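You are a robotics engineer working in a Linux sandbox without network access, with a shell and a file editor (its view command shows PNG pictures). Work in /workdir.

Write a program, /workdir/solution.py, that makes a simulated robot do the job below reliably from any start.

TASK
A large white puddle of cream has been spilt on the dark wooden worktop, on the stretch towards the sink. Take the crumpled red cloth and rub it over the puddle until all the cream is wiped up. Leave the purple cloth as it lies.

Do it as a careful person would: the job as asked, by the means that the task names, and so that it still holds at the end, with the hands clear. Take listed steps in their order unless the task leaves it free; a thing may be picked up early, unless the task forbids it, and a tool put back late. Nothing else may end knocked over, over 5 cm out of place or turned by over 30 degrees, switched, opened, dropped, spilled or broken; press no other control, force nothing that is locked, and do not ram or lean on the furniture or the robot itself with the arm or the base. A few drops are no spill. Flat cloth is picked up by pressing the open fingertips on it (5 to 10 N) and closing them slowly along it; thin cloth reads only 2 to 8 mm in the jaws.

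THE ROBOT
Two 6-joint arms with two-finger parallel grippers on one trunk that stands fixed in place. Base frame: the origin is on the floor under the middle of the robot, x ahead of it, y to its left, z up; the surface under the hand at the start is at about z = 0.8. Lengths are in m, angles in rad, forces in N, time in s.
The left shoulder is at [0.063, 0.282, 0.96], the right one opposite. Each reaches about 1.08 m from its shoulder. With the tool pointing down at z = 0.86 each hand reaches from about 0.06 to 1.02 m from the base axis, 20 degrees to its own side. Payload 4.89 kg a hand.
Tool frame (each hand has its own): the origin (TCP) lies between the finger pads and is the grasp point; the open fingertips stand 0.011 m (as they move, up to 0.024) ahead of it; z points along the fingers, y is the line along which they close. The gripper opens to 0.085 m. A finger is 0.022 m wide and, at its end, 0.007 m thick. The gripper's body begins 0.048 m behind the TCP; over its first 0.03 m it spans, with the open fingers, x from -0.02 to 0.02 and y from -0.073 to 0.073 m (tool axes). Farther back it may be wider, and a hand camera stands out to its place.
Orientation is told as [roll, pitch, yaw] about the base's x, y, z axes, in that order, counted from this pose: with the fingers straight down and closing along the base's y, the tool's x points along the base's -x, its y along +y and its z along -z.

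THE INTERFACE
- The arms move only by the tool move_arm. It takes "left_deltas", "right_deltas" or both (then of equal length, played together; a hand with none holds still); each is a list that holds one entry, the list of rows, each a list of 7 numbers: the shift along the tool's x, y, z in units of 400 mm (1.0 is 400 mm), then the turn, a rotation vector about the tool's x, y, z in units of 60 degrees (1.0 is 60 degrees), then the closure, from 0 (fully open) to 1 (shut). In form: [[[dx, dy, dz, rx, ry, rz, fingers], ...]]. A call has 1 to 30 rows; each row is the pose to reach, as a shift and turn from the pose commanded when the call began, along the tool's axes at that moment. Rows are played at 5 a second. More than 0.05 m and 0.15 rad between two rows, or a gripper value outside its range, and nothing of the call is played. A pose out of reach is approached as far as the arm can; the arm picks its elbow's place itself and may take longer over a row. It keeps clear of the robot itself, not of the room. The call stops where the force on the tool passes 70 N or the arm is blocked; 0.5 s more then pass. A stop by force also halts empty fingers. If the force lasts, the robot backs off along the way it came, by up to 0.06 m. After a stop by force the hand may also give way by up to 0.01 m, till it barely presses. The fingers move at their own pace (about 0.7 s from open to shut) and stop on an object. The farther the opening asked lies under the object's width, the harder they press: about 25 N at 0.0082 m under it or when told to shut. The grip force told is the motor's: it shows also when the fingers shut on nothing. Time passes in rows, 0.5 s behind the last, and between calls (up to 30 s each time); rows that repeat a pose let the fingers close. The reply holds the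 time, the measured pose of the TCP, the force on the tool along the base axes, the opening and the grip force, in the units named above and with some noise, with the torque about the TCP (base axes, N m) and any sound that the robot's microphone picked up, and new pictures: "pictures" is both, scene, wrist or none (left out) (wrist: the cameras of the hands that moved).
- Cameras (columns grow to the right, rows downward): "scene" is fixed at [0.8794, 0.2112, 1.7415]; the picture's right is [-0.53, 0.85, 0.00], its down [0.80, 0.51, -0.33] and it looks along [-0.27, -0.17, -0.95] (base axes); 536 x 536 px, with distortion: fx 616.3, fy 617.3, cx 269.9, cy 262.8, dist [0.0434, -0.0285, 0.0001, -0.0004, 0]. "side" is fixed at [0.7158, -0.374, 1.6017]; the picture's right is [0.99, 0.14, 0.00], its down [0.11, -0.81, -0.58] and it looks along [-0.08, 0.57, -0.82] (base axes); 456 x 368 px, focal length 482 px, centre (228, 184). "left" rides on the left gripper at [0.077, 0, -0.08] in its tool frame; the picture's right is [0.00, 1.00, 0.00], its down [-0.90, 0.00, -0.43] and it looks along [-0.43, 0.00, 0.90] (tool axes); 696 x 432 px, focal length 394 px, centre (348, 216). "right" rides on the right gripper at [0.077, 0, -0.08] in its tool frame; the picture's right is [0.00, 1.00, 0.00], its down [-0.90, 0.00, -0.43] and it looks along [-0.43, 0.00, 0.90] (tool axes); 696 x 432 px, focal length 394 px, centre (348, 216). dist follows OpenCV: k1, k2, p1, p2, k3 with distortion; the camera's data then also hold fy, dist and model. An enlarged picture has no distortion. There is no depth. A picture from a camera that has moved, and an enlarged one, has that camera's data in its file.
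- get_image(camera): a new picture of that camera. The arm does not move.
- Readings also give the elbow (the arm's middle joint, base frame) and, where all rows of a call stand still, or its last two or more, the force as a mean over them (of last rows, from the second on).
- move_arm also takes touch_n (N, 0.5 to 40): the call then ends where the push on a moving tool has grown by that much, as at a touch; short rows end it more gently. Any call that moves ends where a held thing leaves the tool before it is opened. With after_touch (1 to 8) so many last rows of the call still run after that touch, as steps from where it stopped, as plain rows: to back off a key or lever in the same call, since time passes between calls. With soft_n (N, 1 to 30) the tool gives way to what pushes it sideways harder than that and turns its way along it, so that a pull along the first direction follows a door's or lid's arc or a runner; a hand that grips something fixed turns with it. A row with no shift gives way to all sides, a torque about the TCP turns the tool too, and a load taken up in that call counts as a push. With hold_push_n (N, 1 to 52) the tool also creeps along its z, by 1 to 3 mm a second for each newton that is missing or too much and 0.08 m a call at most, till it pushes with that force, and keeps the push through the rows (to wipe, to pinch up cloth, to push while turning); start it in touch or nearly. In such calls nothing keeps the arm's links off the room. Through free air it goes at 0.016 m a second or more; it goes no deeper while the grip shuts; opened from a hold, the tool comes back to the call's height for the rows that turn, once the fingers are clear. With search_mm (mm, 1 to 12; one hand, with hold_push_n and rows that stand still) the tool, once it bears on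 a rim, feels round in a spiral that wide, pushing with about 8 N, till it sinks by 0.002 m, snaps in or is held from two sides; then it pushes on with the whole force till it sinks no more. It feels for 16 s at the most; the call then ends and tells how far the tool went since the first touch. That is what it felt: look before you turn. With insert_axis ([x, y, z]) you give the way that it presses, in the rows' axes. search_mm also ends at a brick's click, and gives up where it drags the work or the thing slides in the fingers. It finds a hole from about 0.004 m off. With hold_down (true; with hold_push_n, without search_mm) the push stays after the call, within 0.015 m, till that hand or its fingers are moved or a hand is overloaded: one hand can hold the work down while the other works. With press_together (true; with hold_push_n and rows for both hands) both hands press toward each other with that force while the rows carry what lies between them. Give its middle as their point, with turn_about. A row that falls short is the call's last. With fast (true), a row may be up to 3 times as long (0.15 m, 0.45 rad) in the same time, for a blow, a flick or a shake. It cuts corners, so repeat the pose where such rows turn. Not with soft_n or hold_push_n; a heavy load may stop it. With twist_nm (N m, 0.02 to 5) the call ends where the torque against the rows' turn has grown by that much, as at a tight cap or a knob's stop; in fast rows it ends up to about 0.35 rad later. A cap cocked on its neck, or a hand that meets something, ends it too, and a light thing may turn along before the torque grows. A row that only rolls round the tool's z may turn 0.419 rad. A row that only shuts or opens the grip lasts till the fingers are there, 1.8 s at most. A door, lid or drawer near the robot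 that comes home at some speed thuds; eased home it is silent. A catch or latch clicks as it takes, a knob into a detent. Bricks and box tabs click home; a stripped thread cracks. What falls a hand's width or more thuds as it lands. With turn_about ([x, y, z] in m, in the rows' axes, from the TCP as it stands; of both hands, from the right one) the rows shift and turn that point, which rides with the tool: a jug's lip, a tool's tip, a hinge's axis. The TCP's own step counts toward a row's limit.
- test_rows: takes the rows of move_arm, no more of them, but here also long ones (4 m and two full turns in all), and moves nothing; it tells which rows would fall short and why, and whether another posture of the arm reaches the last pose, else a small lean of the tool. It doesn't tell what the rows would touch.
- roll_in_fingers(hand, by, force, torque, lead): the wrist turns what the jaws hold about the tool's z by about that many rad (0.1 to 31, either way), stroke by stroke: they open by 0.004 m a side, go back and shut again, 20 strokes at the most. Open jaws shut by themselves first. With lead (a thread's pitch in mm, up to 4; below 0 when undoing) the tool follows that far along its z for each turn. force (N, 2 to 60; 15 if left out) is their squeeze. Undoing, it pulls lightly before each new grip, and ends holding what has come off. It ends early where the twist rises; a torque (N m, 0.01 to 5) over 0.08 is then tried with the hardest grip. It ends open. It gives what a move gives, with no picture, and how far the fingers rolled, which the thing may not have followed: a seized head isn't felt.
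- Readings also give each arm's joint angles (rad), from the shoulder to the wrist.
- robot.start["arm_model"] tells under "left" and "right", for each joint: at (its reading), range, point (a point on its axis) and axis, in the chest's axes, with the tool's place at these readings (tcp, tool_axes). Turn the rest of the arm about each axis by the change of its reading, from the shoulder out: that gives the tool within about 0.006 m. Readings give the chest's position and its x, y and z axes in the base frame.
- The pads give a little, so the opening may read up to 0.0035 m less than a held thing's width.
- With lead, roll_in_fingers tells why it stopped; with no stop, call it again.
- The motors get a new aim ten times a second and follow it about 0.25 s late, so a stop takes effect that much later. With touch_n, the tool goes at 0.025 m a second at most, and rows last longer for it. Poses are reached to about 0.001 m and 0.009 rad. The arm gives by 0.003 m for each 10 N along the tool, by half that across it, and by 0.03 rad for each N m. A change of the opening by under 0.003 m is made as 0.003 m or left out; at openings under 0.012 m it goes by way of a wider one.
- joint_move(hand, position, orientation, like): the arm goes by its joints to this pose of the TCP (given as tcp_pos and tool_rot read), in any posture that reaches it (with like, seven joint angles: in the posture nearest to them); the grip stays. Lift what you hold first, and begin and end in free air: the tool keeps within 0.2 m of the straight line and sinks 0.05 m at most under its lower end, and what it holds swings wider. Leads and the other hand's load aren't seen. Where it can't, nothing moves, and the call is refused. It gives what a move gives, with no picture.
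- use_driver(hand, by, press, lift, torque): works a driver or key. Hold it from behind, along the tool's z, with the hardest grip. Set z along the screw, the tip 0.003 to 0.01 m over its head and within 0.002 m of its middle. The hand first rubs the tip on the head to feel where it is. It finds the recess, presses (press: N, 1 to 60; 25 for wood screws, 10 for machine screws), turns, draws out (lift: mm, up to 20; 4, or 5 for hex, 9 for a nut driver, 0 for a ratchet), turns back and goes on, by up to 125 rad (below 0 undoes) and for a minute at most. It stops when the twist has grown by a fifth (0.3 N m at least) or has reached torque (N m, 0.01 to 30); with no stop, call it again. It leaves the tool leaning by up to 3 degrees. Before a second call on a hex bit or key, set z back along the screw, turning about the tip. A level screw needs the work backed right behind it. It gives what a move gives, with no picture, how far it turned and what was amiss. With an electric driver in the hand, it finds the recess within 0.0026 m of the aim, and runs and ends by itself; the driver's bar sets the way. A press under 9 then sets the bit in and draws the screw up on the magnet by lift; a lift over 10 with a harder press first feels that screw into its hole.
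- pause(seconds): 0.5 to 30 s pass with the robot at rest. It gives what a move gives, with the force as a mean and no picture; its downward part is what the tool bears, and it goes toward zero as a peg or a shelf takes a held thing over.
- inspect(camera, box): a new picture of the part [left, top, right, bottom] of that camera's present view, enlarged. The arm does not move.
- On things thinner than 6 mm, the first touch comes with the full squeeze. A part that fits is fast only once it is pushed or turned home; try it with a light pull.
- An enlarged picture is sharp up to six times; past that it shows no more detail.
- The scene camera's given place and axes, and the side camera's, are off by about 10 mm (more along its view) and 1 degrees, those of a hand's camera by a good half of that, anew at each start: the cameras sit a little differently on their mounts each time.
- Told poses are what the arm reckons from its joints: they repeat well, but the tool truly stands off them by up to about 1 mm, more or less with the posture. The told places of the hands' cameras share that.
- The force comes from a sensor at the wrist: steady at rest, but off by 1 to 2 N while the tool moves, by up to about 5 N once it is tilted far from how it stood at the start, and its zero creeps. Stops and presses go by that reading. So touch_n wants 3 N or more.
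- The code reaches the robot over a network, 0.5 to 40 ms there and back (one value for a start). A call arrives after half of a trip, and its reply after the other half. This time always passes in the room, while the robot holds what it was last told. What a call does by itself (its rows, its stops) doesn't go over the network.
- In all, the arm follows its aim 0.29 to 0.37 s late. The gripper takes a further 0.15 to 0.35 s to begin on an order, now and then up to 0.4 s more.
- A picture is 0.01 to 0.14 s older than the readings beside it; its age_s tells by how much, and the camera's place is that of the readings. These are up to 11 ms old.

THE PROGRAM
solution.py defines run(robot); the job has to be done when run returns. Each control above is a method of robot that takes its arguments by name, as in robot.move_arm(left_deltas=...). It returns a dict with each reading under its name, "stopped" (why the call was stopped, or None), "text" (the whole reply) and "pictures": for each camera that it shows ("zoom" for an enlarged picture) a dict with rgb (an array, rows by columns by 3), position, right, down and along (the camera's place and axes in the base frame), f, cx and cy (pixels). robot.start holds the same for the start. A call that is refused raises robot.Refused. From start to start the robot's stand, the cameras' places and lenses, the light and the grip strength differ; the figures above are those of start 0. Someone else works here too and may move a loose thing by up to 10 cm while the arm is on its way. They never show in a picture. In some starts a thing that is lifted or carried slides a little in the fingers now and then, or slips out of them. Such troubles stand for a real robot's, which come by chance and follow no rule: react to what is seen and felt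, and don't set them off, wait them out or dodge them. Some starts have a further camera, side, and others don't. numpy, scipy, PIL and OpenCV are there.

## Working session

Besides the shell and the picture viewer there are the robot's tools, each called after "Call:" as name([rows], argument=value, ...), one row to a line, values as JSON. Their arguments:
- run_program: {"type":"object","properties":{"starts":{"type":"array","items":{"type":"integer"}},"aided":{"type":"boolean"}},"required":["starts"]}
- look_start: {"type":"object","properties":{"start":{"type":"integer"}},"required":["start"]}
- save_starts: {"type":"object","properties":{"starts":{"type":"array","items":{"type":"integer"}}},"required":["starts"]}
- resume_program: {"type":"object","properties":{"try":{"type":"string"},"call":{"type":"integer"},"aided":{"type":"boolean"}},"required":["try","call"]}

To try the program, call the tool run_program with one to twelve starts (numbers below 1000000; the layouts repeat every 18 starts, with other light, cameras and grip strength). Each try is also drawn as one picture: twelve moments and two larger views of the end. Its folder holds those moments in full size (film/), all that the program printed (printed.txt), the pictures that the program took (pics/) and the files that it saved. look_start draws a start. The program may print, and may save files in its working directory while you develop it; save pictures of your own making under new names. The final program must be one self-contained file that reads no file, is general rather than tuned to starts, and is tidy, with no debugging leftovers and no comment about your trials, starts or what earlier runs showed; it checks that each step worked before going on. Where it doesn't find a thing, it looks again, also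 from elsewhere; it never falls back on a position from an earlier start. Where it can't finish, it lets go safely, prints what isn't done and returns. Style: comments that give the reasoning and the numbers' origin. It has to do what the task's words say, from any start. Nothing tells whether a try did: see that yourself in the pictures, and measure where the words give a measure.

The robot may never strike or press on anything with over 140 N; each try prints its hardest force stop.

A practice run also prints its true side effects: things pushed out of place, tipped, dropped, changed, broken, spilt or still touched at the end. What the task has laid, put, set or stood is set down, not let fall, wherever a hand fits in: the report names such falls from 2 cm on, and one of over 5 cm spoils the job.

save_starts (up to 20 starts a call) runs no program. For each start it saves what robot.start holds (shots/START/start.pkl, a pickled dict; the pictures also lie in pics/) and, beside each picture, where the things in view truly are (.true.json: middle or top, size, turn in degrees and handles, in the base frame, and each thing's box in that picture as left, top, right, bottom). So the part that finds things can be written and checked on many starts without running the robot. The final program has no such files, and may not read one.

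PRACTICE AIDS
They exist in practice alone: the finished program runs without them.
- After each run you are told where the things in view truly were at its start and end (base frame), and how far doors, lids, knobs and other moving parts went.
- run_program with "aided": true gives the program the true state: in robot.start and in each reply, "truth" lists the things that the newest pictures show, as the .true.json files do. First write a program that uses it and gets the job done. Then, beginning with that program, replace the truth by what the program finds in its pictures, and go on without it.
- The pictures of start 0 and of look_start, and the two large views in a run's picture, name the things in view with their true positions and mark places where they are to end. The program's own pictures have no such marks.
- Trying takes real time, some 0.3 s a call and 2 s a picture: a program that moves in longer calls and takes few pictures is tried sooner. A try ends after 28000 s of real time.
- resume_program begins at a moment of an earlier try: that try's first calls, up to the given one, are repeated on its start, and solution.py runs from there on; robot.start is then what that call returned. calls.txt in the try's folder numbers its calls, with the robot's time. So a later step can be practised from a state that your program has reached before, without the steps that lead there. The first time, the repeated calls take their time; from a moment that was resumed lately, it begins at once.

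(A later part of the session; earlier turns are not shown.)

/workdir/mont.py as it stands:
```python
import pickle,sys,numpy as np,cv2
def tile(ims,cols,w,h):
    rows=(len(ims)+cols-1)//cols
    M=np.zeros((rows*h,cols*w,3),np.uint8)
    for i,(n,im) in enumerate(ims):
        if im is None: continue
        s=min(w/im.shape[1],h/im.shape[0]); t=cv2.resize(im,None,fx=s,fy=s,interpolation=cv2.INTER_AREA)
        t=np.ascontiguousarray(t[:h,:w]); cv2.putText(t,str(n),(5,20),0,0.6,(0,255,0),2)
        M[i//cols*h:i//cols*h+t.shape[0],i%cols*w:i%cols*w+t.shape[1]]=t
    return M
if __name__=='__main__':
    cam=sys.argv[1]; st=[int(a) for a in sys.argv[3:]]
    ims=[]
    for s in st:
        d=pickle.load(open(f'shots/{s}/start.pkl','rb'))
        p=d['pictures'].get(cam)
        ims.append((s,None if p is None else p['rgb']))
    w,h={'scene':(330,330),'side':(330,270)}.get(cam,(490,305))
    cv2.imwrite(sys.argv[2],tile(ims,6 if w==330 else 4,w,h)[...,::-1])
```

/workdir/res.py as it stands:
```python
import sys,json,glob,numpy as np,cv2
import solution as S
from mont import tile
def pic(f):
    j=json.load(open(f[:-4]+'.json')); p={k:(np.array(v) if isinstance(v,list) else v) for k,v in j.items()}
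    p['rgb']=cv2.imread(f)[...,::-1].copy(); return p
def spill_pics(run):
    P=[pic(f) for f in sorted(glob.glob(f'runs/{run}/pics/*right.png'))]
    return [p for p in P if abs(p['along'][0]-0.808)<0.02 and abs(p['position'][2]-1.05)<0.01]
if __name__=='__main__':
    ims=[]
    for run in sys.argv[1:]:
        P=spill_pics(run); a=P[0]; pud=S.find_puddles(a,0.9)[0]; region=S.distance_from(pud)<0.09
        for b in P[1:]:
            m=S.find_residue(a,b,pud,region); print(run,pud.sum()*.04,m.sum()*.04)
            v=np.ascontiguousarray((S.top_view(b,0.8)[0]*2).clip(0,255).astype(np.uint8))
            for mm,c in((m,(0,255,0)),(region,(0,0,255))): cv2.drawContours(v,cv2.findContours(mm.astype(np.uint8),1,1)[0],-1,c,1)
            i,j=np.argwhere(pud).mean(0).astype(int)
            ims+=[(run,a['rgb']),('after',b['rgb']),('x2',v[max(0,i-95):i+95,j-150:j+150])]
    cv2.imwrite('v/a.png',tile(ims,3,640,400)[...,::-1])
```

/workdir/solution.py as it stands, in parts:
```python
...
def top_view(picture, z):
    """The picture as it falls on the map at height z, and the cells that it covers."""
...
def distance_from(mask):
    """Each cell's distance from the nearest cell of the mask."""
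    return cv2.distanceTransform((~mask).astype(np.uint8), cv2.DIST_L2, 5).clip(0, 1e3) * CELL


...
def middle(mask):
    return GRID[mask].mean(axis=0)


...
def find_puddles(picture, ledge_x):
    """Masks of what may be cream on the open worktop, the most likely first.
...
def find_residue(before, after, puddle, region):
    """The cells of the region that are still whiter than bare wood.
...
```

```bash
cd /workdir; cat solution.py
```

```text
"""Wipe the puddle of cream off the worktop with the red cloth.

The hand nearest to the puddle wipes. If the cloth lies beyond its reach, the
other hand first fetches it to a clear spot between them. The cloth is rubbed
over the puddle in spirals under a steady push and laid down again; then the
hand's camera compares the place with a picture taken beforehand, and whatever
still shows is wiped again. A cloth that is missed, moved or lost is looked for
and taken anew.

Lengths are in m, angles in rad and forces in N, all in the base frame.
"""
import cv2
import numpy as np
from scipy.spatial.transform import Rotation

# --- The room ---------------------------------------------------------------
TOP_Z = 0.80                # the worktop, as the task gives it
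CLOTH_Z = TOP_Z + 0.02      # half the height of a crumpled cloth
# A pale bar top overhangs the back of the worktop. Its heights are triangulated
# from the fixed cameras; where its edge runs is measured anew by find_ledge.
LEDGE_TOP_Z = TOP_Z + 0.26
LEDGE_UNDER_Z = TOP_Z + 0.21

# --- The robot --------------------------------------------------------------
FINGERS_DOWN = np.diag([-1.0, 1.0, -1.0])       # tool axes at zero roll, pitch and yaw
HAND_CAMERA = np.array([0.077, 0.0, -0.08])     # in the tool frame
ROW_SHIFT, ROW_TURN, MAX_ROWS = 0.4, np.pi / 3, 30      # units and length of a call
OPEN, SHUT = 0.0, 1.0
GIVE = 0.0003               # the arm yields by 0.003 for each 10 N along the tool
TIP_CORNER = np.array([0.011, 0.0, 0.024])      # a shut finger's half width and its lead
# From the first joint's axis to an upright tool: the links add up to 0.92, and
# the rest keeps the elbow from stretching out.
REACH = 0.88
# The hand stands out 0.07 from its axis towards the ledge; 0.045 more covers
# the error of the camera that finds the edge.
LEDGE_CLEARANCE = 0.115
MAX_LEAN = 0.55             # leaves the hand's camera 0.03 above the grasp point
PARK = np.array([0.55, 0.36, 1.10])     # left hand, ahead of its shoulder; the right mirrors it

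# --- Handling the cloth -----------------------------------------------------
LOOK_BACK = 0.19            # from this far along its axis the hand sees a whole cloth
NEAR_Z = TOP_Z + 0.075      # above the highest fold; lower than this the hand feels its way
CARRY_Z = TOP_Z + 0.14      # the cloth hangs about 0.11 below the fingers
TOUCH_N = 4                 # clear of the 1 to 2 N that the sensor errs by in motion
PINCH_N = 7                 # the task advises 5 to 10 N
WIPE_N = 8                  # a firm rub whose drag stays far below the 25 N grip
TIP_GAP = 0.003             # more than the hand errs by (0.002), less than a fold of cloth
EMPTY_OPENING = 0.002       # even thin cloth reads more than this in the jaws
WIPE_PITCH = 0.02           # about a fingertip's width, so that the turns overlap
WIPE_STEP = 0.02            # per row, which makes 0.1 m/s
WIPE_ROWS = 10              # the push is set anew every 2 s
WIPE_MARGIN = 0.02          # the cream may spread out by about this much
WIPE_SPIRALS = 3            # one lifts the bulk, one the film, one the last specks
MAX_WIPES = 5
MAX_SETBACKS = 8

# --- The map: all pictures are laid onto one level grid, x down and y across --
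CELL = 0.002
GRID = np.stack(np.meshgrid(np.arange(0.45, 1.15, CELL), np.arange(-0.8, 0.8, CELL),
                            indexing="ij"), axis=-1)


class Setback(Exception):
    """A step did not work, but can be tried again after a new look."""


class GiveUp(Exception):
    """The job cannot be finished."""


# ============================================================================
# Seeing
# ============================================================================

def top_view(picture, z):
    """The picture as it falls on the map at height z, and the cells that it covers."""
    rays = np.dstack([GRID, np.full(GRID.shape[:2], z)]) - picture["position"]
    depth = np.maximum(rays @ picture["along"], 1e-3)
    a, b = rays @ picture["right"] / depth, rays @ picture["down"] / depth
    # The lens model folds back far outside the picture, hence the cap.
    r2 = np.minimum(a * a + b * b, 2.0)
    k1, k2, p1, p2, k3 = picture.get("dist", np.zeros(5))
    radial = 1 + r2 * (k1 + r2 * (k2 + r2 * k3))
    u = picture["cx"] + picture["f"] * (a * radial + 2 * p1 * a * b + p2 * (r2 + 2 * a * a))
    v = picture["cy"] + picture.get("fy", picture["f"]) * (
        b * radial + 2 * p2 * a * b + p1 * (r2 + 2 * b * b))
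    height, width = picture["rgb"].shape[:2]
    seen = (r2 < 2.0) & (u >= 0) & (u <= width - 1) & (v >= 0) & (v <= height - 1)
    smooth = cv2.GaussianBlur(picture["rgb"].astype(np.float32), (0, 0), 1.0)   # against grain
    view = cv2.remap(smooth, np.where(seen, u, -9).astype(np.float32),
                     np.where(seen, v, -9).astype(np.float32), cv2.INTER_LINEAR)
    return view, seen


def distance_from(mask):
    """Each cell's distance from the nearest cell of the mask."""
    return cv2.distanceTransform((~mask).astype(np.uint8), cv2.DIST_L2, 5).clip(0, 1e3) * CELL


def blobs(mask, min_area):
    """The connected parts of a mask that cover min_area (m2) or more, largest first."""
    _, labels, stats, _ = cv2.connectedComponentsWithStats(mask.astype(np.uint8))
    areas = stats[1:, cv2.CC_STAT_AREA] * CELL ** 2
    return [labels == k + 1 for k in np.argsort(-areas) if areas[k] >= min_area]


def middle(mask):
    return GRID[mask].mean(axis=0)


def best_cell(score, allowed):
    return GRID[allowed][np.argmax(score[allowed])]


def is_red(rgb):
    """The wood is reddish too, but has more green than blue. This measure is over 0.46 on
    the cloth and under 0.37 on the wood; the offset keeps it so in deep shade."""
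    r, g, b = np.moveaxis(rgb.astype(np.float32), -1, 0)
    return (r - 2 * g + b - 8 > 0.41 * r) & (r > 1.5 * b) & (r > 20)


def is_purple(rgb):
    """Blue far over green, which neither bluish glints nor the arms' blue caps reach."""
    r, g, b = np.moveaxis(rgb.astype(np.float32), -1, 0)
    return ((b - g) / (b + 10) > 0.35) & (r > g) & (b > r)


def find_cloth(picture, has_colour):
    """The cells under the cloth of that colour, or None."""
    mask = has_colour(top_view(picture, CLOTH_Z)[0]).astype(np.uint8)
    mask = cv2.morphologyEx(mask, cv2.MORPH_OPEN, np.ones((3, 3)))      # drops specks
    mask = cv2.morphologyEx(mask, cv2.MORPH_CLOSE, np.ones((7, 7)))     # bridges dark folds
    found = blobs(mask, 0.002)      # a tenth of a cloth: the rest may be hidden
    return found[0] if found else None


def find_ledge(picture):
    """The x of the bar top's front edge, or None: a pale area whose near side is straight
    for 0.15 or more and runs along the worktop."""
    view, seen = top_view(picture, LEDGE_TOP_Z)
    # Where the picture's border cuts an area off, the outline is not its edge.
    within = distance_from(~seen)[1:] > 0.005
    for pale in blobs((view.min(axis=2) > 60) & (view[..., 0] > view[..., 2]), 0.003):
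        xs = GRID[1:][pale[1:] & ~pale[:-1] & within][:, 0]
        if xs.size and np.sum(np.abs(xs - np.median(xs)) < 0.006) * CELL > 0.15:
            return float(np.median(xs))
    return None


def find_puddles(picture, ledge_x):
    """Masks of what may be cream on the open worktop, the most likely first.

    Cream is a warm white, and even right up to a sharp rim. Lamps glint as brightly on the
    varnish, but fade out slowly, and white crockery or robot parts are shaded."""
    view, seen = top_view(picture, TOP_Z)
    white = view.min(axis=2) * (view[..., 0] > 0.9 * view[..., 2])
    found = []
    for level in (150, 120, 95, 75):    # exposure differs; high levels part cream from a glint
        for blob in blobs((white > level) & seen, 0.0015):
            away = distance_from(blob)
            inside = white[distance_from(~blob) > 0.005]
            around = white[(away > 0.005) & (away < 0.012) & seen]
            known = any((blob & other).any() for other in found)
            if known or not inside.size or not around.size:
                continue
            dim, usual = np.percentile(inside, [10, 50])
            if (dim > 0.85 * usual > level and np.percentile(around, 40) < 0.55 * usual
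                    and blob.sum() * CELL ** 2 < 0.05 and middle(blob)[0] < ledge_x):
                found.append(blob)
    return sorted(found, key=np.count_nonzero, reverse=True)


def find_residue(before, after, puddle, region):
    """The cells of the region that are still whiter than bare wood.

    Both pictures are from one pose, so the first shows the bare wood everywhere but under
    the puddle, where it is filled in from around. Blue tells cream from brown wood best."""
    (old, seen_old), (new, seen_new) = top_view(before, TOP_Z), top_view(after, TOP_Z)
    cloths = is_red(old) | is_red(new) | is_purple(old) | is_purple(new)
    usable = seen_old & seen_new & (distance_from(cloths) > 0.01)
    old, new = old[..., 2], new[..., 2]
    # Exposure is matched on the wood outside the region, since wiped wood is damp and darker.
    dry = usable & ~region & (distance_from(region) < 0.1)
    new = new * np.median((old[dry] + 1) / (new[dry] + 1))
    covered = distance_from(puddle) < 0.008     # with its blurred rim
    bare = usable & ~covered
    weight = cv2.GaussianBlur(bare.astype(np.float32), (0, 0), 0.02 / CELL)
    filled = cv2.GaussianBlur(old * bare, (0, 0), 0.02 / CELL) / np.maximum(weight, 1e-6)
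    contrast = np.median(old[puddle] - filled[puddle])
    share = cv2.GaussianBlur((new - np.where(covered, filled, old)) / contrast, (0, 0), 1.0)
    # The limits lie above the camera's grain where the wood is known, and above the wood's
    # own figure where it is filled in.
    residue = usable & region & (share > np.where(covered, 0.07, 0.04))
    return np.any(blobs(residue, 0.004 ** 2) + [np.zeros_like(residue)], axis=0)


def pick_point(red, purple, ledge_x):
    """Where to pinch the red cloth: well inside it and near its middle, so that it hangs
    short and even, with the open fingers off the purple cloth. None if there is no room."""
    allowed = red & (GRID[..., 0] < ledge_x)
    if purple is not None:
        # The open fingertips cover 0.022 by 0.1; this leaves them 0.02 all round.
        footprint = np.ones((round(0.062 / CELL), round(0.14 / CELL)), np.uint8)
        allowed &= cv2.dilate(purple.astype(np.uint8), footprint) == 0
    if not allowed.any():
        return None
    off_middle = np.linalg.norm(GRID - middle(red), axis=-1)
    return best_cell(distance_from(~red) - off_middle, allowed)


def spiral(centre, radius):
    """Points WIPE_STEP apart that wind from the rim in to the centre."""
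    points, angle = [], np.pi / 2
    while radius > 0:
        points.append(centre + radius * np.array([np.cos(angle), np.sin(angle)]))
        turn = min(WIPE_STEP / radius, 1.0)
        angle += turn
        radius -= WIPE_PITCH * turn / (2 * np.pi)
    return np.array(points)


# ============================================================================
# Moving
# ============================================================================

def tool_axes(lean):
    """Fingers down and closing along y, their tips leaning ahead by that angle."""
    return Rotation.from_euler("y", -lean).as_matrix() @ FINGERS_DOWN


class Hand:
    """One arm, moved by poses in the base frame."""

    def __init__(self, robot, name):
        self.robot, self.name = robot, name
        self.reading = robot.start
        self.grip = OPEN
        self.side = 1 if name == "left" else -1
        first_joint = robot.start["arm_model"][name]["point"][0]
        self.base = (np.array(robot.start["chest position"]) + first_joint)[:2]

    @property
    def position(self):
        return np.array(self.reading[self.name + "_tcp_pos"])

    @property
    def axes(self):
        angles = self.reading[self.name + "_tool_rot"]
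        return Rotation.from_euler("xyz", angles).as_matrix() @ FINGERS_DOWN

    @property
    def opening(self):
        return self.reading[self.name + "_opening"]

    def distance(self, xy):
        return np.linalg.norm(xy - self.base, axis=-1)

    def picture(self):
        return self.robot.get_image(camera=self.name)["pictures"][self.name]

    def play(self, points, turns, grips, **options):
        """One call through these points, turned by these rotation vectors of the tool."""
        shifts = (np.asarray(points) - self.position) @ self.axes
        rows = np.column_stack([shifts / ROW_SHIFT, np.asarray(turns) / ROW_TURN, grips])
        self.reading = self.robot.move_arm(**{self.name + "_deltas": [rows.tolist()]}, **options)

    def straight(self, target, lean, step, **options):
        """Head straight for a pose, in rows no longer than step and 0.1 rad."""
        turn = Rotation.from_matrix(self.axes.T @ tool_axes(lean)).as_rotvec()
        shift = np.asarray(target) - self.position
        count = int(max(np.linalg.norm(shift) / step, np.linalg.norm(turn) / 0.1)) + 1
        part = np.arange(1, min(count, MAX_ROWS) + 1)[:, None] / count
        self.play(self.position + part * shift, part * turn, np.full(len(part), self.grip),
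                  **options)
        if count > MAX_ROWS and not self.reading["stopped"]:
            self.straight(target, lean, step, **options)

    def move(self, target, lean):
        """Go to a pose through free air, more gently with the cloth in hand."""
        self.straight(target, lean, 0.02 if self.grip == SHUT else 0.035)
        self.check_hold()
        if np.linalg.norm(self.position - target) > 0.015:
            raise self.fell_short()

    def fell_short(self):
        return Setback(self.reading["stopped"] or f"the {self.name} hand did not reach its goal")

    def along_axis(self, point, lean, z):
        """The place at height z on the tool's axis through that point."""
        axis = tool_axes(lean)[:, 2]
        return point + axis * (z - point[2]) / axis[2]

    def touch_down(self, xy, lean):
        """Come down along the tool's axis until the fingers bear on the worktop at xy."""
        point = np.array([*xy, CLOTH_Z])
        self.move(self.along_axis(point, lean, NEAR_Z), lean)
        for _ in range(3):      # a stiff fold or the sensor's noise may end it too high
            self.straight(self.along_axis(point, lean, TOP_Z), lean, 0.005, touch_n=TOUCH_N)
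            self.check_hold()
            # Shut fingertips are 0.024 ahead of the grasp point, with 0.03 of cloth at most.
            if self.position[2] < TOP_Z + 0.055:
                return
        raise Setback(f"something is in the way under the {self.name} hand")

    def rise(self, z):
        """Back off along the tool's axis, the way that is known to clear the ledge."""
        if self.position[2] < z:
            lean = np.arcsin(self.axes[0, 2])
            self.move(self.along_axis(self.position, lean, z), lean)

    def fingers(self, grips, **options):
        count = len(grips)
        self.play([self.position] * count, np.zeros((count, 3)), grips, **options)
        self.grip = grips[-1]

    def pinch(self):
        """Build up the push, shut slowly along the cloth, and let the grip settle."""
        self.fingers([OPEN] * 3 + list(np.linspace(OPEN, SHUT, 12)) + [SHUT] * 4,
                     hold_push_n=PINCH_N)
        self.check_hold()

    def release(self):
        self.fingers(list(np.linspace(self.grip, OPEN, 6)) + [OPEN] * 3)

    def rub(self, path):
        """Follow a level path while pushing the cloth on the worktop.

        The push comes from aiming below the present height by what the arm gives. That aim
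        keeps the fingertips off the wood: if no cloth lies under them, they would catch
        there and jam as soon as the hand moves away from its shoulder."""
        lowest = TOP_Z + TIP_GAP + np.abs(self.axes[2]) @ TIP_CORNER
        self.fingers([SHUT] * 5, hold_push_n=WIPE_N)    # packs the folds down first
        for part in np.array_split(path, -(-len(path) // WIPE_ROWS)):
            aim = max(self.position[2] - GIVE * WIPE_N, lowest)
            # Rows count from the last aim, which lies below the hand by its present give.
            z = aim + GIVE * self.reading[self.name + "_ft_force"][2]
            count = len(part)
            self.play(np.column_stack([part, np.full(count, z)]), np.zeros((count, 3)),
                      np.full(count, SHUT))
            self.check_hold()
            if np.linalg.norm(self.position[:2] - part[-1]) > 0.015:
                raise self.fell_short()

    def holds_cloth(self):
        return self.grip == SHUT and self.opening > EMPTY_OPENING

    def check_hold(self):
        if self.grip == SHUT and not self.holds_cloth():
            raise Setback(f"the cloth is not in the {self.name} hand")

    def park(self):
        place = PARK * [1, self.side, 1]
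        if np.linalg.norm(self.position - place) > 0.01:
            self.rise(CARRY_Z)
            self.move(place, 0.0)


# ============================================================================
# The job
# ============================================================================

class Job:
    def __init__(self, robot):
        self.robot = robot
        self.hands = [Hand(robot, "left"), Hand(robot, "right")]
        self.ledge_x = None
        self.wiper = self.helper = None
        self.puddle = self.dirty = None     # the cream as first seen, and what is left of it
        self.view_point = self.before = None        # where the puddle was pictured, and how
        self.purple = np.zeros(GRID.shape[:2], bool)    # wherever the purple cloth has been seen
        self.red_home = None                # where the red cloth first lay
        self.wipes = self.inspections = 0

    # --- Looking ------------------------------------------------------------

    def fixed_pictures(self):
        """New pictures from the fixed cameras, the one that looks straight down first."""
        for name in ("scene", "side"):
            if name in self.robot.start["pictures"]:
                yield self.robot.get_image(camera=name)["pictures"][name]

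    def search(self):
        """Pictures from ever more places: as things stand, then along the worktop."""
        yield from self.fixed_pictures()
        for hand in self.hands:
            yield hand.picture()
        for hand in self.hands:
            for y in (0.0, 0.25, 0.5):      # a hand's view is about 0.6 wide
                hand.move([PARK[0], y * hand.side, PARK[2]], 0.3)
                yield hand.picture()
            hand.park()
        yield from self.fixed_pictures()

    def overviews(self):
        """Pictures that look down on the bar top: from the fixed cameras, then from each
        hand, raised and leaned so that the edge falls near the middle of its picture."""
        yield from self.fixed_pictures()
        for hand in self.hands:
            hand.move([PARK[0], PARK[1] * hand.side, LEDGE_TOP_Z + 0.3], 0.45)
            picture = hand.picture()
            hand.park()
            yield picture

    def note_purple(self, picture):
        purple = find_cloth(picture, is_purple)
        if purple is not None:
            self.purple |= purple
        return purple

    def look_at_spill(self):
        """The wiping hand's picture of the spill. It looks 50 degrees off the vertical:
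        there the varnish mirrors the ledge's dark underside instead of the lamps, and with
        this lean the fingers stay below the spill in the picture."""
        lean = 0.5
        camera = np.array([self.view_point[0] - 0.30, self.view_point[1], TOP_Z + 0.25])
        self.wiper.move(camera - tool_axes(lean) @ HAND_CAMERA, lean)
        return self.wiper.picture()

    def survey(self):
        """Find the ledge and the puddle, and keep a close picture of the puddle."""
        for hand in self.hands:
            hand.park()
        edges = (find_ledge(picture) for picture in self.overviews())
        self.ledge_x = next((x for x in edges if x is not None), None)
        if self.ledge_x is None:
            raise GiveUp("the edge of the bar top is not to be seen, so the arms keep back")
        for picture in self.search():
            for guess in find_puddles(picture, self.ledge_x):
                self.view_point = middle(guess)
                self.wiper, self.helper = sorted(
                    self.hands, key=lambda hand: hand.distance(self.view_point))
                if self.wiper.distance(self.view_point) < REACH and self.confirm_puddle():
                    return
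        raise GiveUp("no puddle of cream is to be seen")

    def confirm_puddle(self):
        """Only what lies flat on the worktop shows at the same place from a second side."""
        self.helper.park()
        try:
            picture = self.look_at_spill()
        except Setback:     # no hand gets there, so it is not the puddle that is meant
            return False
        finally:
            self.wiper.park()
        for puddle in find_puddles(picture, self.ledge_x):
            if np.linalg.norm(middle(puddle) - self.view_point) < 0.07:
                self.puddle = self.dirty = puddle
                self.before = picture
                return True
        return False

    def locate_red(self):
        for picture in self.search():
            self.note_purple(picture)
            red = find_cloth(picture, is_red)
            if red is not None:
                return middle(red)
        raise GiveUp("the red cloth is not to be seen")

    # --- Planning -----------------------------------------------------------

    def lean_at(self, x):
        """The least lean at which a tool with its tip on the worktop at x clears the ledge."""
        ahead, above = self.ledge_x - x, LEDGE_UNDER_Z - CLOTH_Z
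        lean = np.arcsin(LEDGE_CLEARANCE / np.hypot(ahead, above)) - np.arctan2(ahead, above)
        return float(np.clip(lean, 0.0, MAX_LEAN))

    def clear_spot(self):
        """The place in reach of both hands that is farthest from the cream and from the
        purple cloth. Whatever lies between things on the worktop is worktop too."""
        for picture in self.fixed_pictures():
            self.note_purple(picture)
        things = (self.puddle | self.red_home | self.purple).astype(np.uint8)
        between = cv2.fillConvexPoly(things, cv2.convexHull(cv2.findNonZero(things)), 1) > 0
        allowed = distance_from(~between) > 0.03        # the fixed cameras' error
        allowed &= GRID[..., 0] < self.ledge_x - LEDGE_CLEARANCE
        for hand in self.hands:
            allowed &= hand.distance(GRID) < REACH - 0.04   # the cloth may settle off the spot
        if not allowed.any():
            raise GiveUp("there is no clear place for the cloth")
        return best_cell(distance_from(self.puddle | self.dirty | self.purple), allowed)

    # --- Steps --------------------------------------------------------------

    def take_cloth(self, hand, aim):
        """Pinch the red cloth, which lies at about aim, and lift it."""
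        for _ in range(5):      # until a look from right over it agrees with the aim
            aim = np.array([min(aim[0], self.ledge_x), aim[1]])
            lean = self.lean_at(aim[0])
            hand.move(np.array([*aim, CLOTH_Z]) - LOOK_BACK * tool_axes(lean)[:, 2], lean)
            picture = hand.picture()
            red = find_cloth(picture, is_red)
            if red is None:
                raise Setback("the red cloth is not where it was seen")
            point = pick_point(red, self.note_purple(picture), self.ledge_x)
            if point is None:
                raise Setback("there is no room for the fingers on the red cloth")
            aim, error = point, np.linalg.norm(point - aim)
            if error < 0.02:
                break
        else:
            raise Setback("the red cloth does not keep its place")
        if self.red_home is None:
            self.red_home = red
        hand.touch_down(aim, self.lean_at(aim[0]))
        self.check_cloth_at_fingers(hand)
        hand.pinch()
        hand.rise(CARRY_Z)
        self.check_cloth_at_fingers(hand)
        print(f"The {hand.name} hand holds the cloth, {1000 * hand.opening:.0f} mm thick.")

    @staticmethod
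    def check_cloth_at_fingers(hand):
        """The fingertips show two thirds down their camera's picture, and about its middle
        lies what is between them. That has to be the red cloth, and none of the purple."""
        rgb = hand.picture()["rgb"]
        height, width = rgb.shape[:2]
        between = cv2.blur(rgb[height // 2:height * 5 // 6, width // 3:width * 2 // 3], (5, 5))
        if is_red(between).mean() < 0.15 or is_purple(between).mean() > 0.15:
            raise Setback(f"the {hand.name} camera does not show the red cloth at the fingers")

    def lay_down(self, hand):
        """Set the cloth down on a clear spot, let go and draw the hand back."""
        spot = self.clear_spot()
        hand.rise(CARRY_Z)
        hand.move([*spot, CARRY_Z], 0.0)
        hand.touch_down(spot, 0.0)
        hand.release()
        hand.rise(CLOTH_Z + LOOK_BACK)
        # A cloth caught on a finger would be so near the camera that it seemed to cover
        # more than it does even when spread flat (0.3 by 0.25).
        red = find_cloth(hand.picture(), is_red)
        if red is None or red.sum() * CELL ** 2 > 0.075:
            raise Setback("the cloth does not lie where it was set down")
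        hand.park()

    def bring_cloth_to_wiper(self):
        place = self.locate_red()
        if self.wiper.distance(place) > max(REACH, self.helper.distance(place)):
            self.take_cloth(self.helper, place)
            self.lay_down(self.helper)
            place = self.locate_red()
        self.take_cloth(self.wiper, place)

    def wipe(self):
        """Rub over all that is dirty. The cloth comes down at the rim and winds inwards
        first, which gathers the cream instead of driving it apart."""
        centre, radius = cv2.minEnclosingCircle(GRID[self.dirty].astype(np.float32))
        centre = np.array(centre)
        inward = spiral(centre, max(radius, 0.03) + WIPE_MARGIN)
        path = np.vstack([inward[::-1] if k % 2 else inward for k in range(WIPE_SPIRALS)])
        path[:, 0] = np.minimum(path[:, 0], self.ledge_x - 0.04)
        lean = self.lean_at(path[:, 0].max())
        self.wiper.move([*path[0], CARRY_Z], lean)
        self.wiper.touch_down(path[0], lean)
        self.check_cloth_at_fingers(self.wiper)
        self.wiper.rub(path)
        self.wipes += 1

    def inspect(self):
        """Look for what is left, as far out as the cloth's hem may have swept it."""
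        region = distance_from(self.puddle | self.dirty) < 0.09
        self.dirty = find_residue(self.before, self.look_at_spill(), self.puddle, region)
        self.inspections += 1
        self.wiper.park()
        print(f"Cream left to be seen: {self.dirty.sum() * (100 * CELL) ** 2:.1f} cm2.")

    def let_go(self):
        """Get the hands empty and clear; a cloth in the fingers is first lowered where it is."""
        for hand in self.hands:
            try:
                if hand.holds_cloth():
                    lean = np.arcsin(hand.axes[0, 2])
                    hand.touch_down(hand.along_axis(hand.position, lean, CLOTH_Z)[:2], lean)
            except Setback as setback:
                print(f"While lowering the cloth: {setback}.")
            try:
                if hand.grip != OPEN:
                    hand.release()
                hand.park()
            except Setback as setback:
                print(f"While drawing back: {setback}.")

    def step(self):
        """Do the next part of the job."""
        if self.puddle is None:
            self.survey()
        elif self.inspections >= MAX_WIPES:
            raise GiveUp("some cream still shows")
        else:
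            self.bring_cloth_to_wiper()
            if self.wipes == self.inspections:      # else only the laying down went wrong
                self.wipe()
            self.lay_down(self.wiper)
            self.inspect()

    def work(self):
        setbacks = 0
        while self.dirty is None or self.dirty.any():
            try:
                self.step()
            except Setback as setback:
                setbacks += 1
                if setbacks > MAX_SETBACKS:
                    raise GiveUp(str(setback)) from setback
                print(f"Trying again: {setback}.")
                self.let_go()


def run(robot):
    job = Job(robot)
    try:
        job.work()
        print("Done: the cream is wiped up and the red cloth lies on the worktop.")
    except (GiveUp, robot.Refused) as reason:
        job.let_go()
        print(f"Not done, cream may be left on the worktop: {reason}.")
```

```bash
cd /workdir; cat > chk.py <<'E'
import glob,numpy as np,cv2
import solution as S
from res import pic
from mont import tile
run='025_start61201'
fs=sorted(glob.glob(f'runs/{run}/pics/*right.png'))
m=[]
for f in fs:
    p=pic(f); ok=abs(p['along'][0]-0.808)<0.02 and abs(p['position'][2]-1.05)<0.01
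    print(f,np.round(p['position'],3),np.round(p['along'],3),ok)
    if ok: m.append((f,p))
print(open(f'runs/{run}/printed.txt').read())
ims=[(f.split('/')[-1],p['rgb']) for f,p in m]
a,b=m[0][1],m[-1][1]
for pud in S.find_puddles(a,0.9):
    region=S.distance_from(pud)<0.09
    print('puddle',pud.sum()*.04,S.middle(pud),'left',S.find_residue(a,b,pud,region).sum()*.04)
ims.append(('after x2.5',(b['rgb'].astype(np.float32)*2.5).clip(0,255).astype(np.uint8)))
ims.append(('end',cv2.imread(sorted(glob.glob(f'runs/{run}/film/*.png'))[-1])[...,::-1].copy()))
cv2.imwrite('v/chk.png',tile(ims,2,696,432)[...,::-1])
E
python3 chk.py; ls runs/025_start61201 runs/025_start61201/film
```

```text
runs/025_start61201/pics/000_right.png [ 0.593 -0.355  1.126] [ 0.431 -0.003 -0.902] False
runs/025_start61201/pics/006_right.png [ 0.206 -0.584  1.051] [ 0.809  0.003 -0.587] True
runs/025_start61201/pics/010_right.png [ 0.384 -0.239  1.049] [ 0.815 -0.002 -0.579] True
runs/025_start61201/pics/037_right.png [0.653 0.012 1.09 ] [ 0.426  0.002 -0.904] False
runs/025_start61201/pics/041_right.png [0.661 0.015 0.902] [ 0.436  0.003 -0.9  ] False
runs/025_start61201/pics/045_right.png [0.659 0.014 1.015] [ 0.441 -0.002 -0.897] False
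runs/025_start61201/pics/050_right.png [ 0.606 -0.163  0.91 ] [ 0.532  0.002 -0.847] False
runs/025_start61201/pics/086_right.png [0.575 0.003 1.09 ] [ 0.431  0.005 -0.902] False
runs/025_start61201/pics/089_right.png [ 0.385 -0.238  1.049] [ 0.808 -0.008 -0.589] True
The left hand holds the cloth, 13 mm thick.
The right hand holds the cloth, 14 mm thick.
Cream left to be seen: 0.0 cm2.
Done: the cream is wiped up and the red cloth lies on the worktop.

puddle 75.16 [ 0.67919851 -0.25561469] left 42.68
runs/025_start61201:
calls.txt
film
film.png
pics
printed.txt
solution.py

runs/025_start61201/film:
00_0s.png
01_3s.png
02_20s.png
03_27s.png
04_40s.png
05_58s.png
06_71s.png
07_87s.png
08_97s.png
09_110s.png
10_125s.png
11_131s.png
```

View /workdir/v/chk.png

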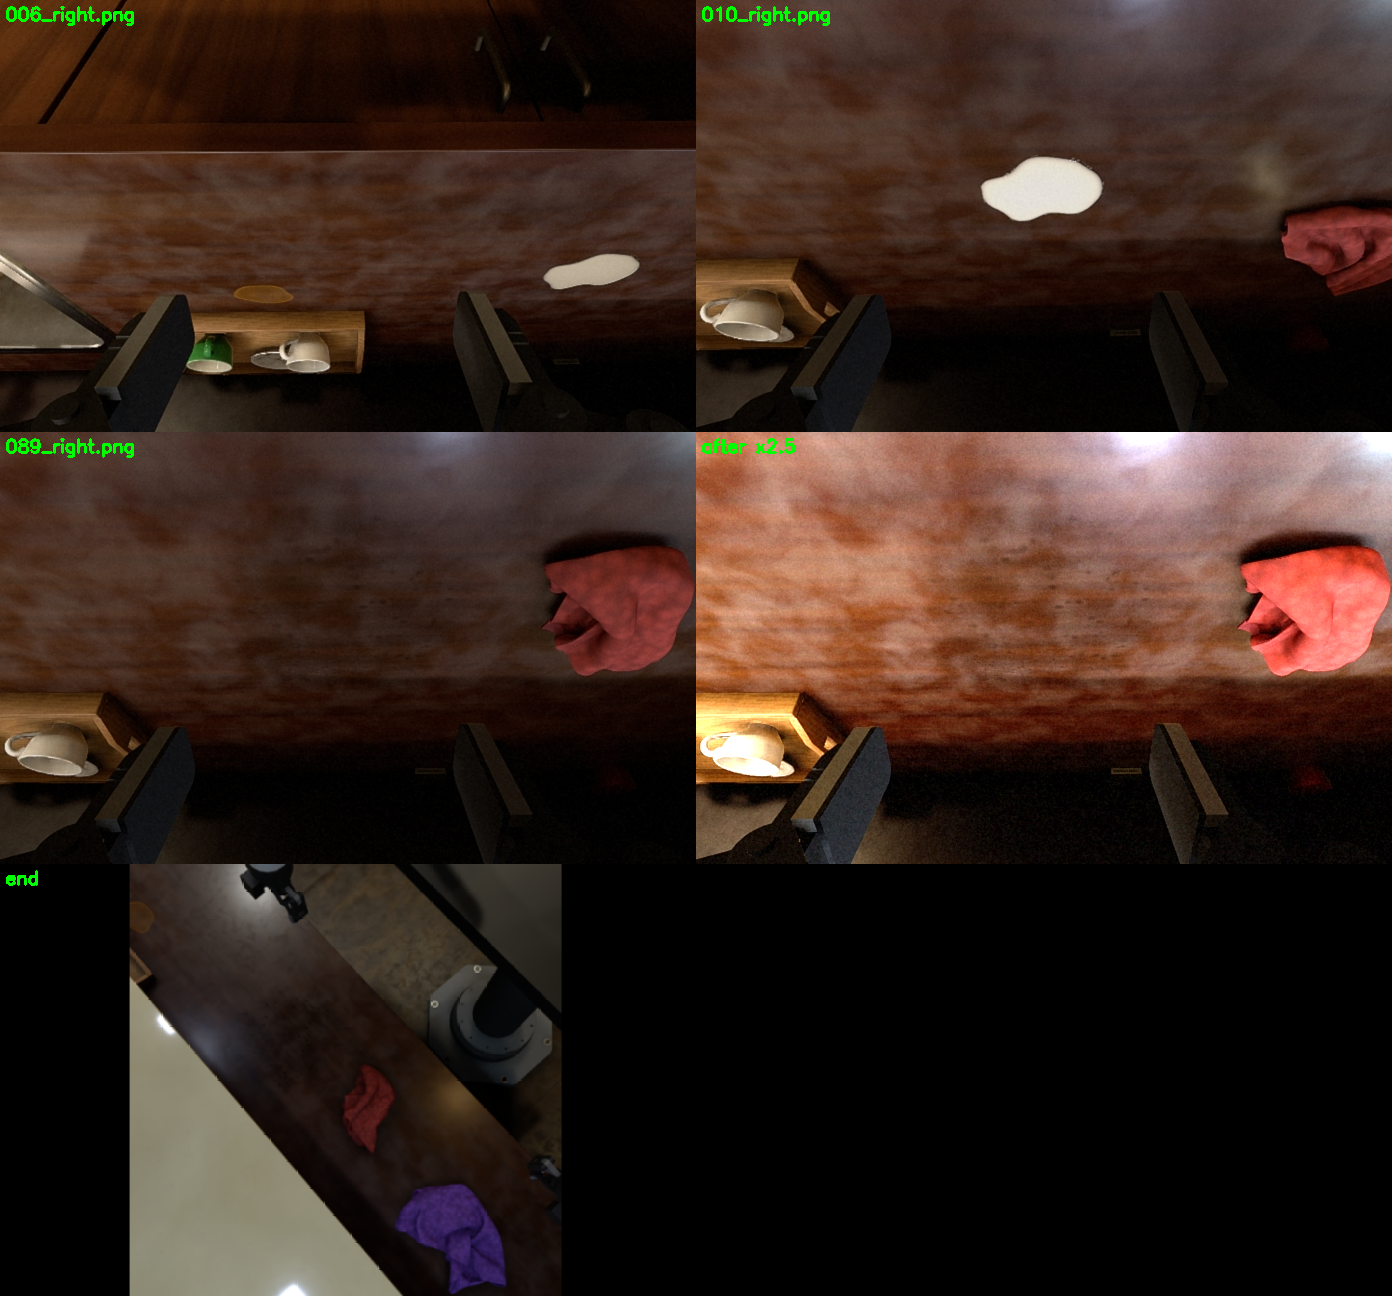

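```bash
cd /workdir; head -14 runs/025_start61201/calls.txt | cut -c1-170; cat > chk2.py <<'E'
import glob,numpy as np,cv2
import solution as S
from res import pic, spill_pics
from mont import tile
for run in sorted(glob.glob('runs/025_*')):
    P=spill_pics(run.split('/')[1]); b=P[-1]
    a=[p for p in P[:-1] if np.linalg.norm(p['position']-b['position'])<0.01][0]
    pud=S.find_puddles(a,0.9)[0]; region=S.distance_from(pud)<0.09
    print(run,len(P),'looks; puddle %.0f cm2, left %.1f'%(pud.sum()*.04,S.find_residue(a,b,pud,region).sum()*.04))
ims=[]
for f in sorted(glob.glob('runs/025_start61201/pics/00[0-9]_s*.png')):
    p=pic(f); g=S.find_puddles(p,0.9)
    print(f,[(np.round(S.middle(m),3).tolist(),round(m.sum()*.04)) for m in g])
    if not f.endswith('000_scene.png') and not f.endswith('000_side.png'):
        v=np.ascontiguousarray(S.top_view(p,0.8)[0].clip(0,255).astype(np.uint8))
        for m in g: cv2.drawContours(v,cv2.findContours(m.astype(np.uint8),1,1)[0],-1,(0,255,0),1)
        ims+=[(f.split('/')[-1],p['rgb']),('top',v)]
cv2.imwrite('v/chk.png',tile(ims[-2:],2,760,540)[...,::-1])
E
python3 chk2.py
```

```text
1 1.5 s move_arm
2 2.9 s move_arm
3 2.9 s get_image
4 3.0 s get_image
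5 5.7 s move_arm
6 5.8 s get_image
7 8.4 s move_arm
8 10.3 s move_arm
9 10.3 s get_image
10 12.2 s move_arm
11 12.3 s get_image
12 15.0 s move_arm
13 15.0 s get_image
14 16.5 s move_arm
runs/025_start61200 2 looks; puddle 93 cm2, left 0.0
runs/025_start61201 3 looks; puddle 82 cm2, left 0.0
runs/025_start61202 2 looks; puddle 89 cm2, left 0.0
runs/025_start61203 2 looks; puddle 85 cm2, left 0.0
runs/025_start61204 2 looks; puddle 87 cm2, left 0.0
runs/025_start61205 2 looks; puddle 91 cm2, left 0.0
runs/025_start61206 2 looks; puddle 85 cm2, left 0.0
runs/025_start61207 2 looks; puddle 91 cm2, left 0.0
runs/025_start61208 2 looks; puddle 87 cm2, left 0.0
runs/025_start61209 2 looks; puddle 87 cm2, left 0.0
runs/025_start61210 2 looks; puddle 79 cm2, left 0.0
runs/025_start61211 2 looks; puddle 90 cm2, left 0.0
runs/025_start61201/pics/000_scene.png [([0.685, -0.24], 84), ([0.477, -0.57], 18)]
runs/025_start61201/pics/000_side.png [([0.692, -0.229], 79)]
runs/025_start61201/pics/003_scene.png [([0.506, -0.585], 85), ([0.685, -0.24], 84)]
runs/025_start61201/pics/004_scene.png [([0.506, -0.585], 86), ([0.685, -0.24], 84)]
```

View /workdir/v/chk.png

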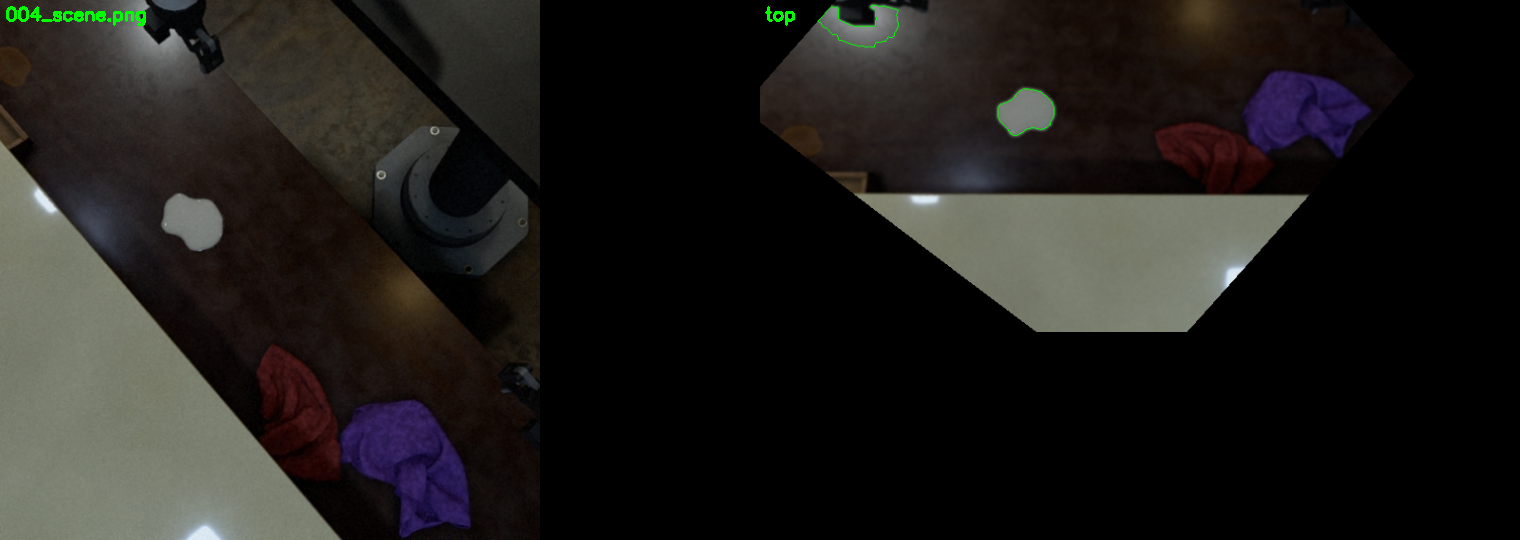

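```bash
cd /workdir; for d in runs/025_*; do cmp -s $d/solution.py solution.py && echo -n "same " || echo -n "DIFF "; tail -1 $d/printed.txt; done; python3 -c "import solution; print(callable(solution.run))"; grep -nE "open\(|truth|imwrite|pickle" solution.py
```

```text
same Done: the cream is wiped up and the red cloth lies on the worktop.
same Done: the cream is wiped up and the red cloth lies on the worktop.
same Done: the cream is wiped up and the red cloth lies on the worktop.
same Done: the cream is wiped up and the red cloth lies on the worktop.
same Done: the cream is wiped up and the red cloth lies on the worktop.
same Done: the cream is wiped up and the red cloth lies on the worktop.
same Done: the cream is wiped up and the red cloth lies on the worktop.
same Done: the cream is wiped up and the red cloth lies on the worktop.
same Done: the cream is wiped up and the red cloth lies on the worktop.
same Done: the cream is wiped up and the red cloth lies on the worktop.
same Done: the cream is wiped up and the red cloth lies on the worktop.
same Done: the cream is wiped up and the red cloth lies on the worktop.
True
```

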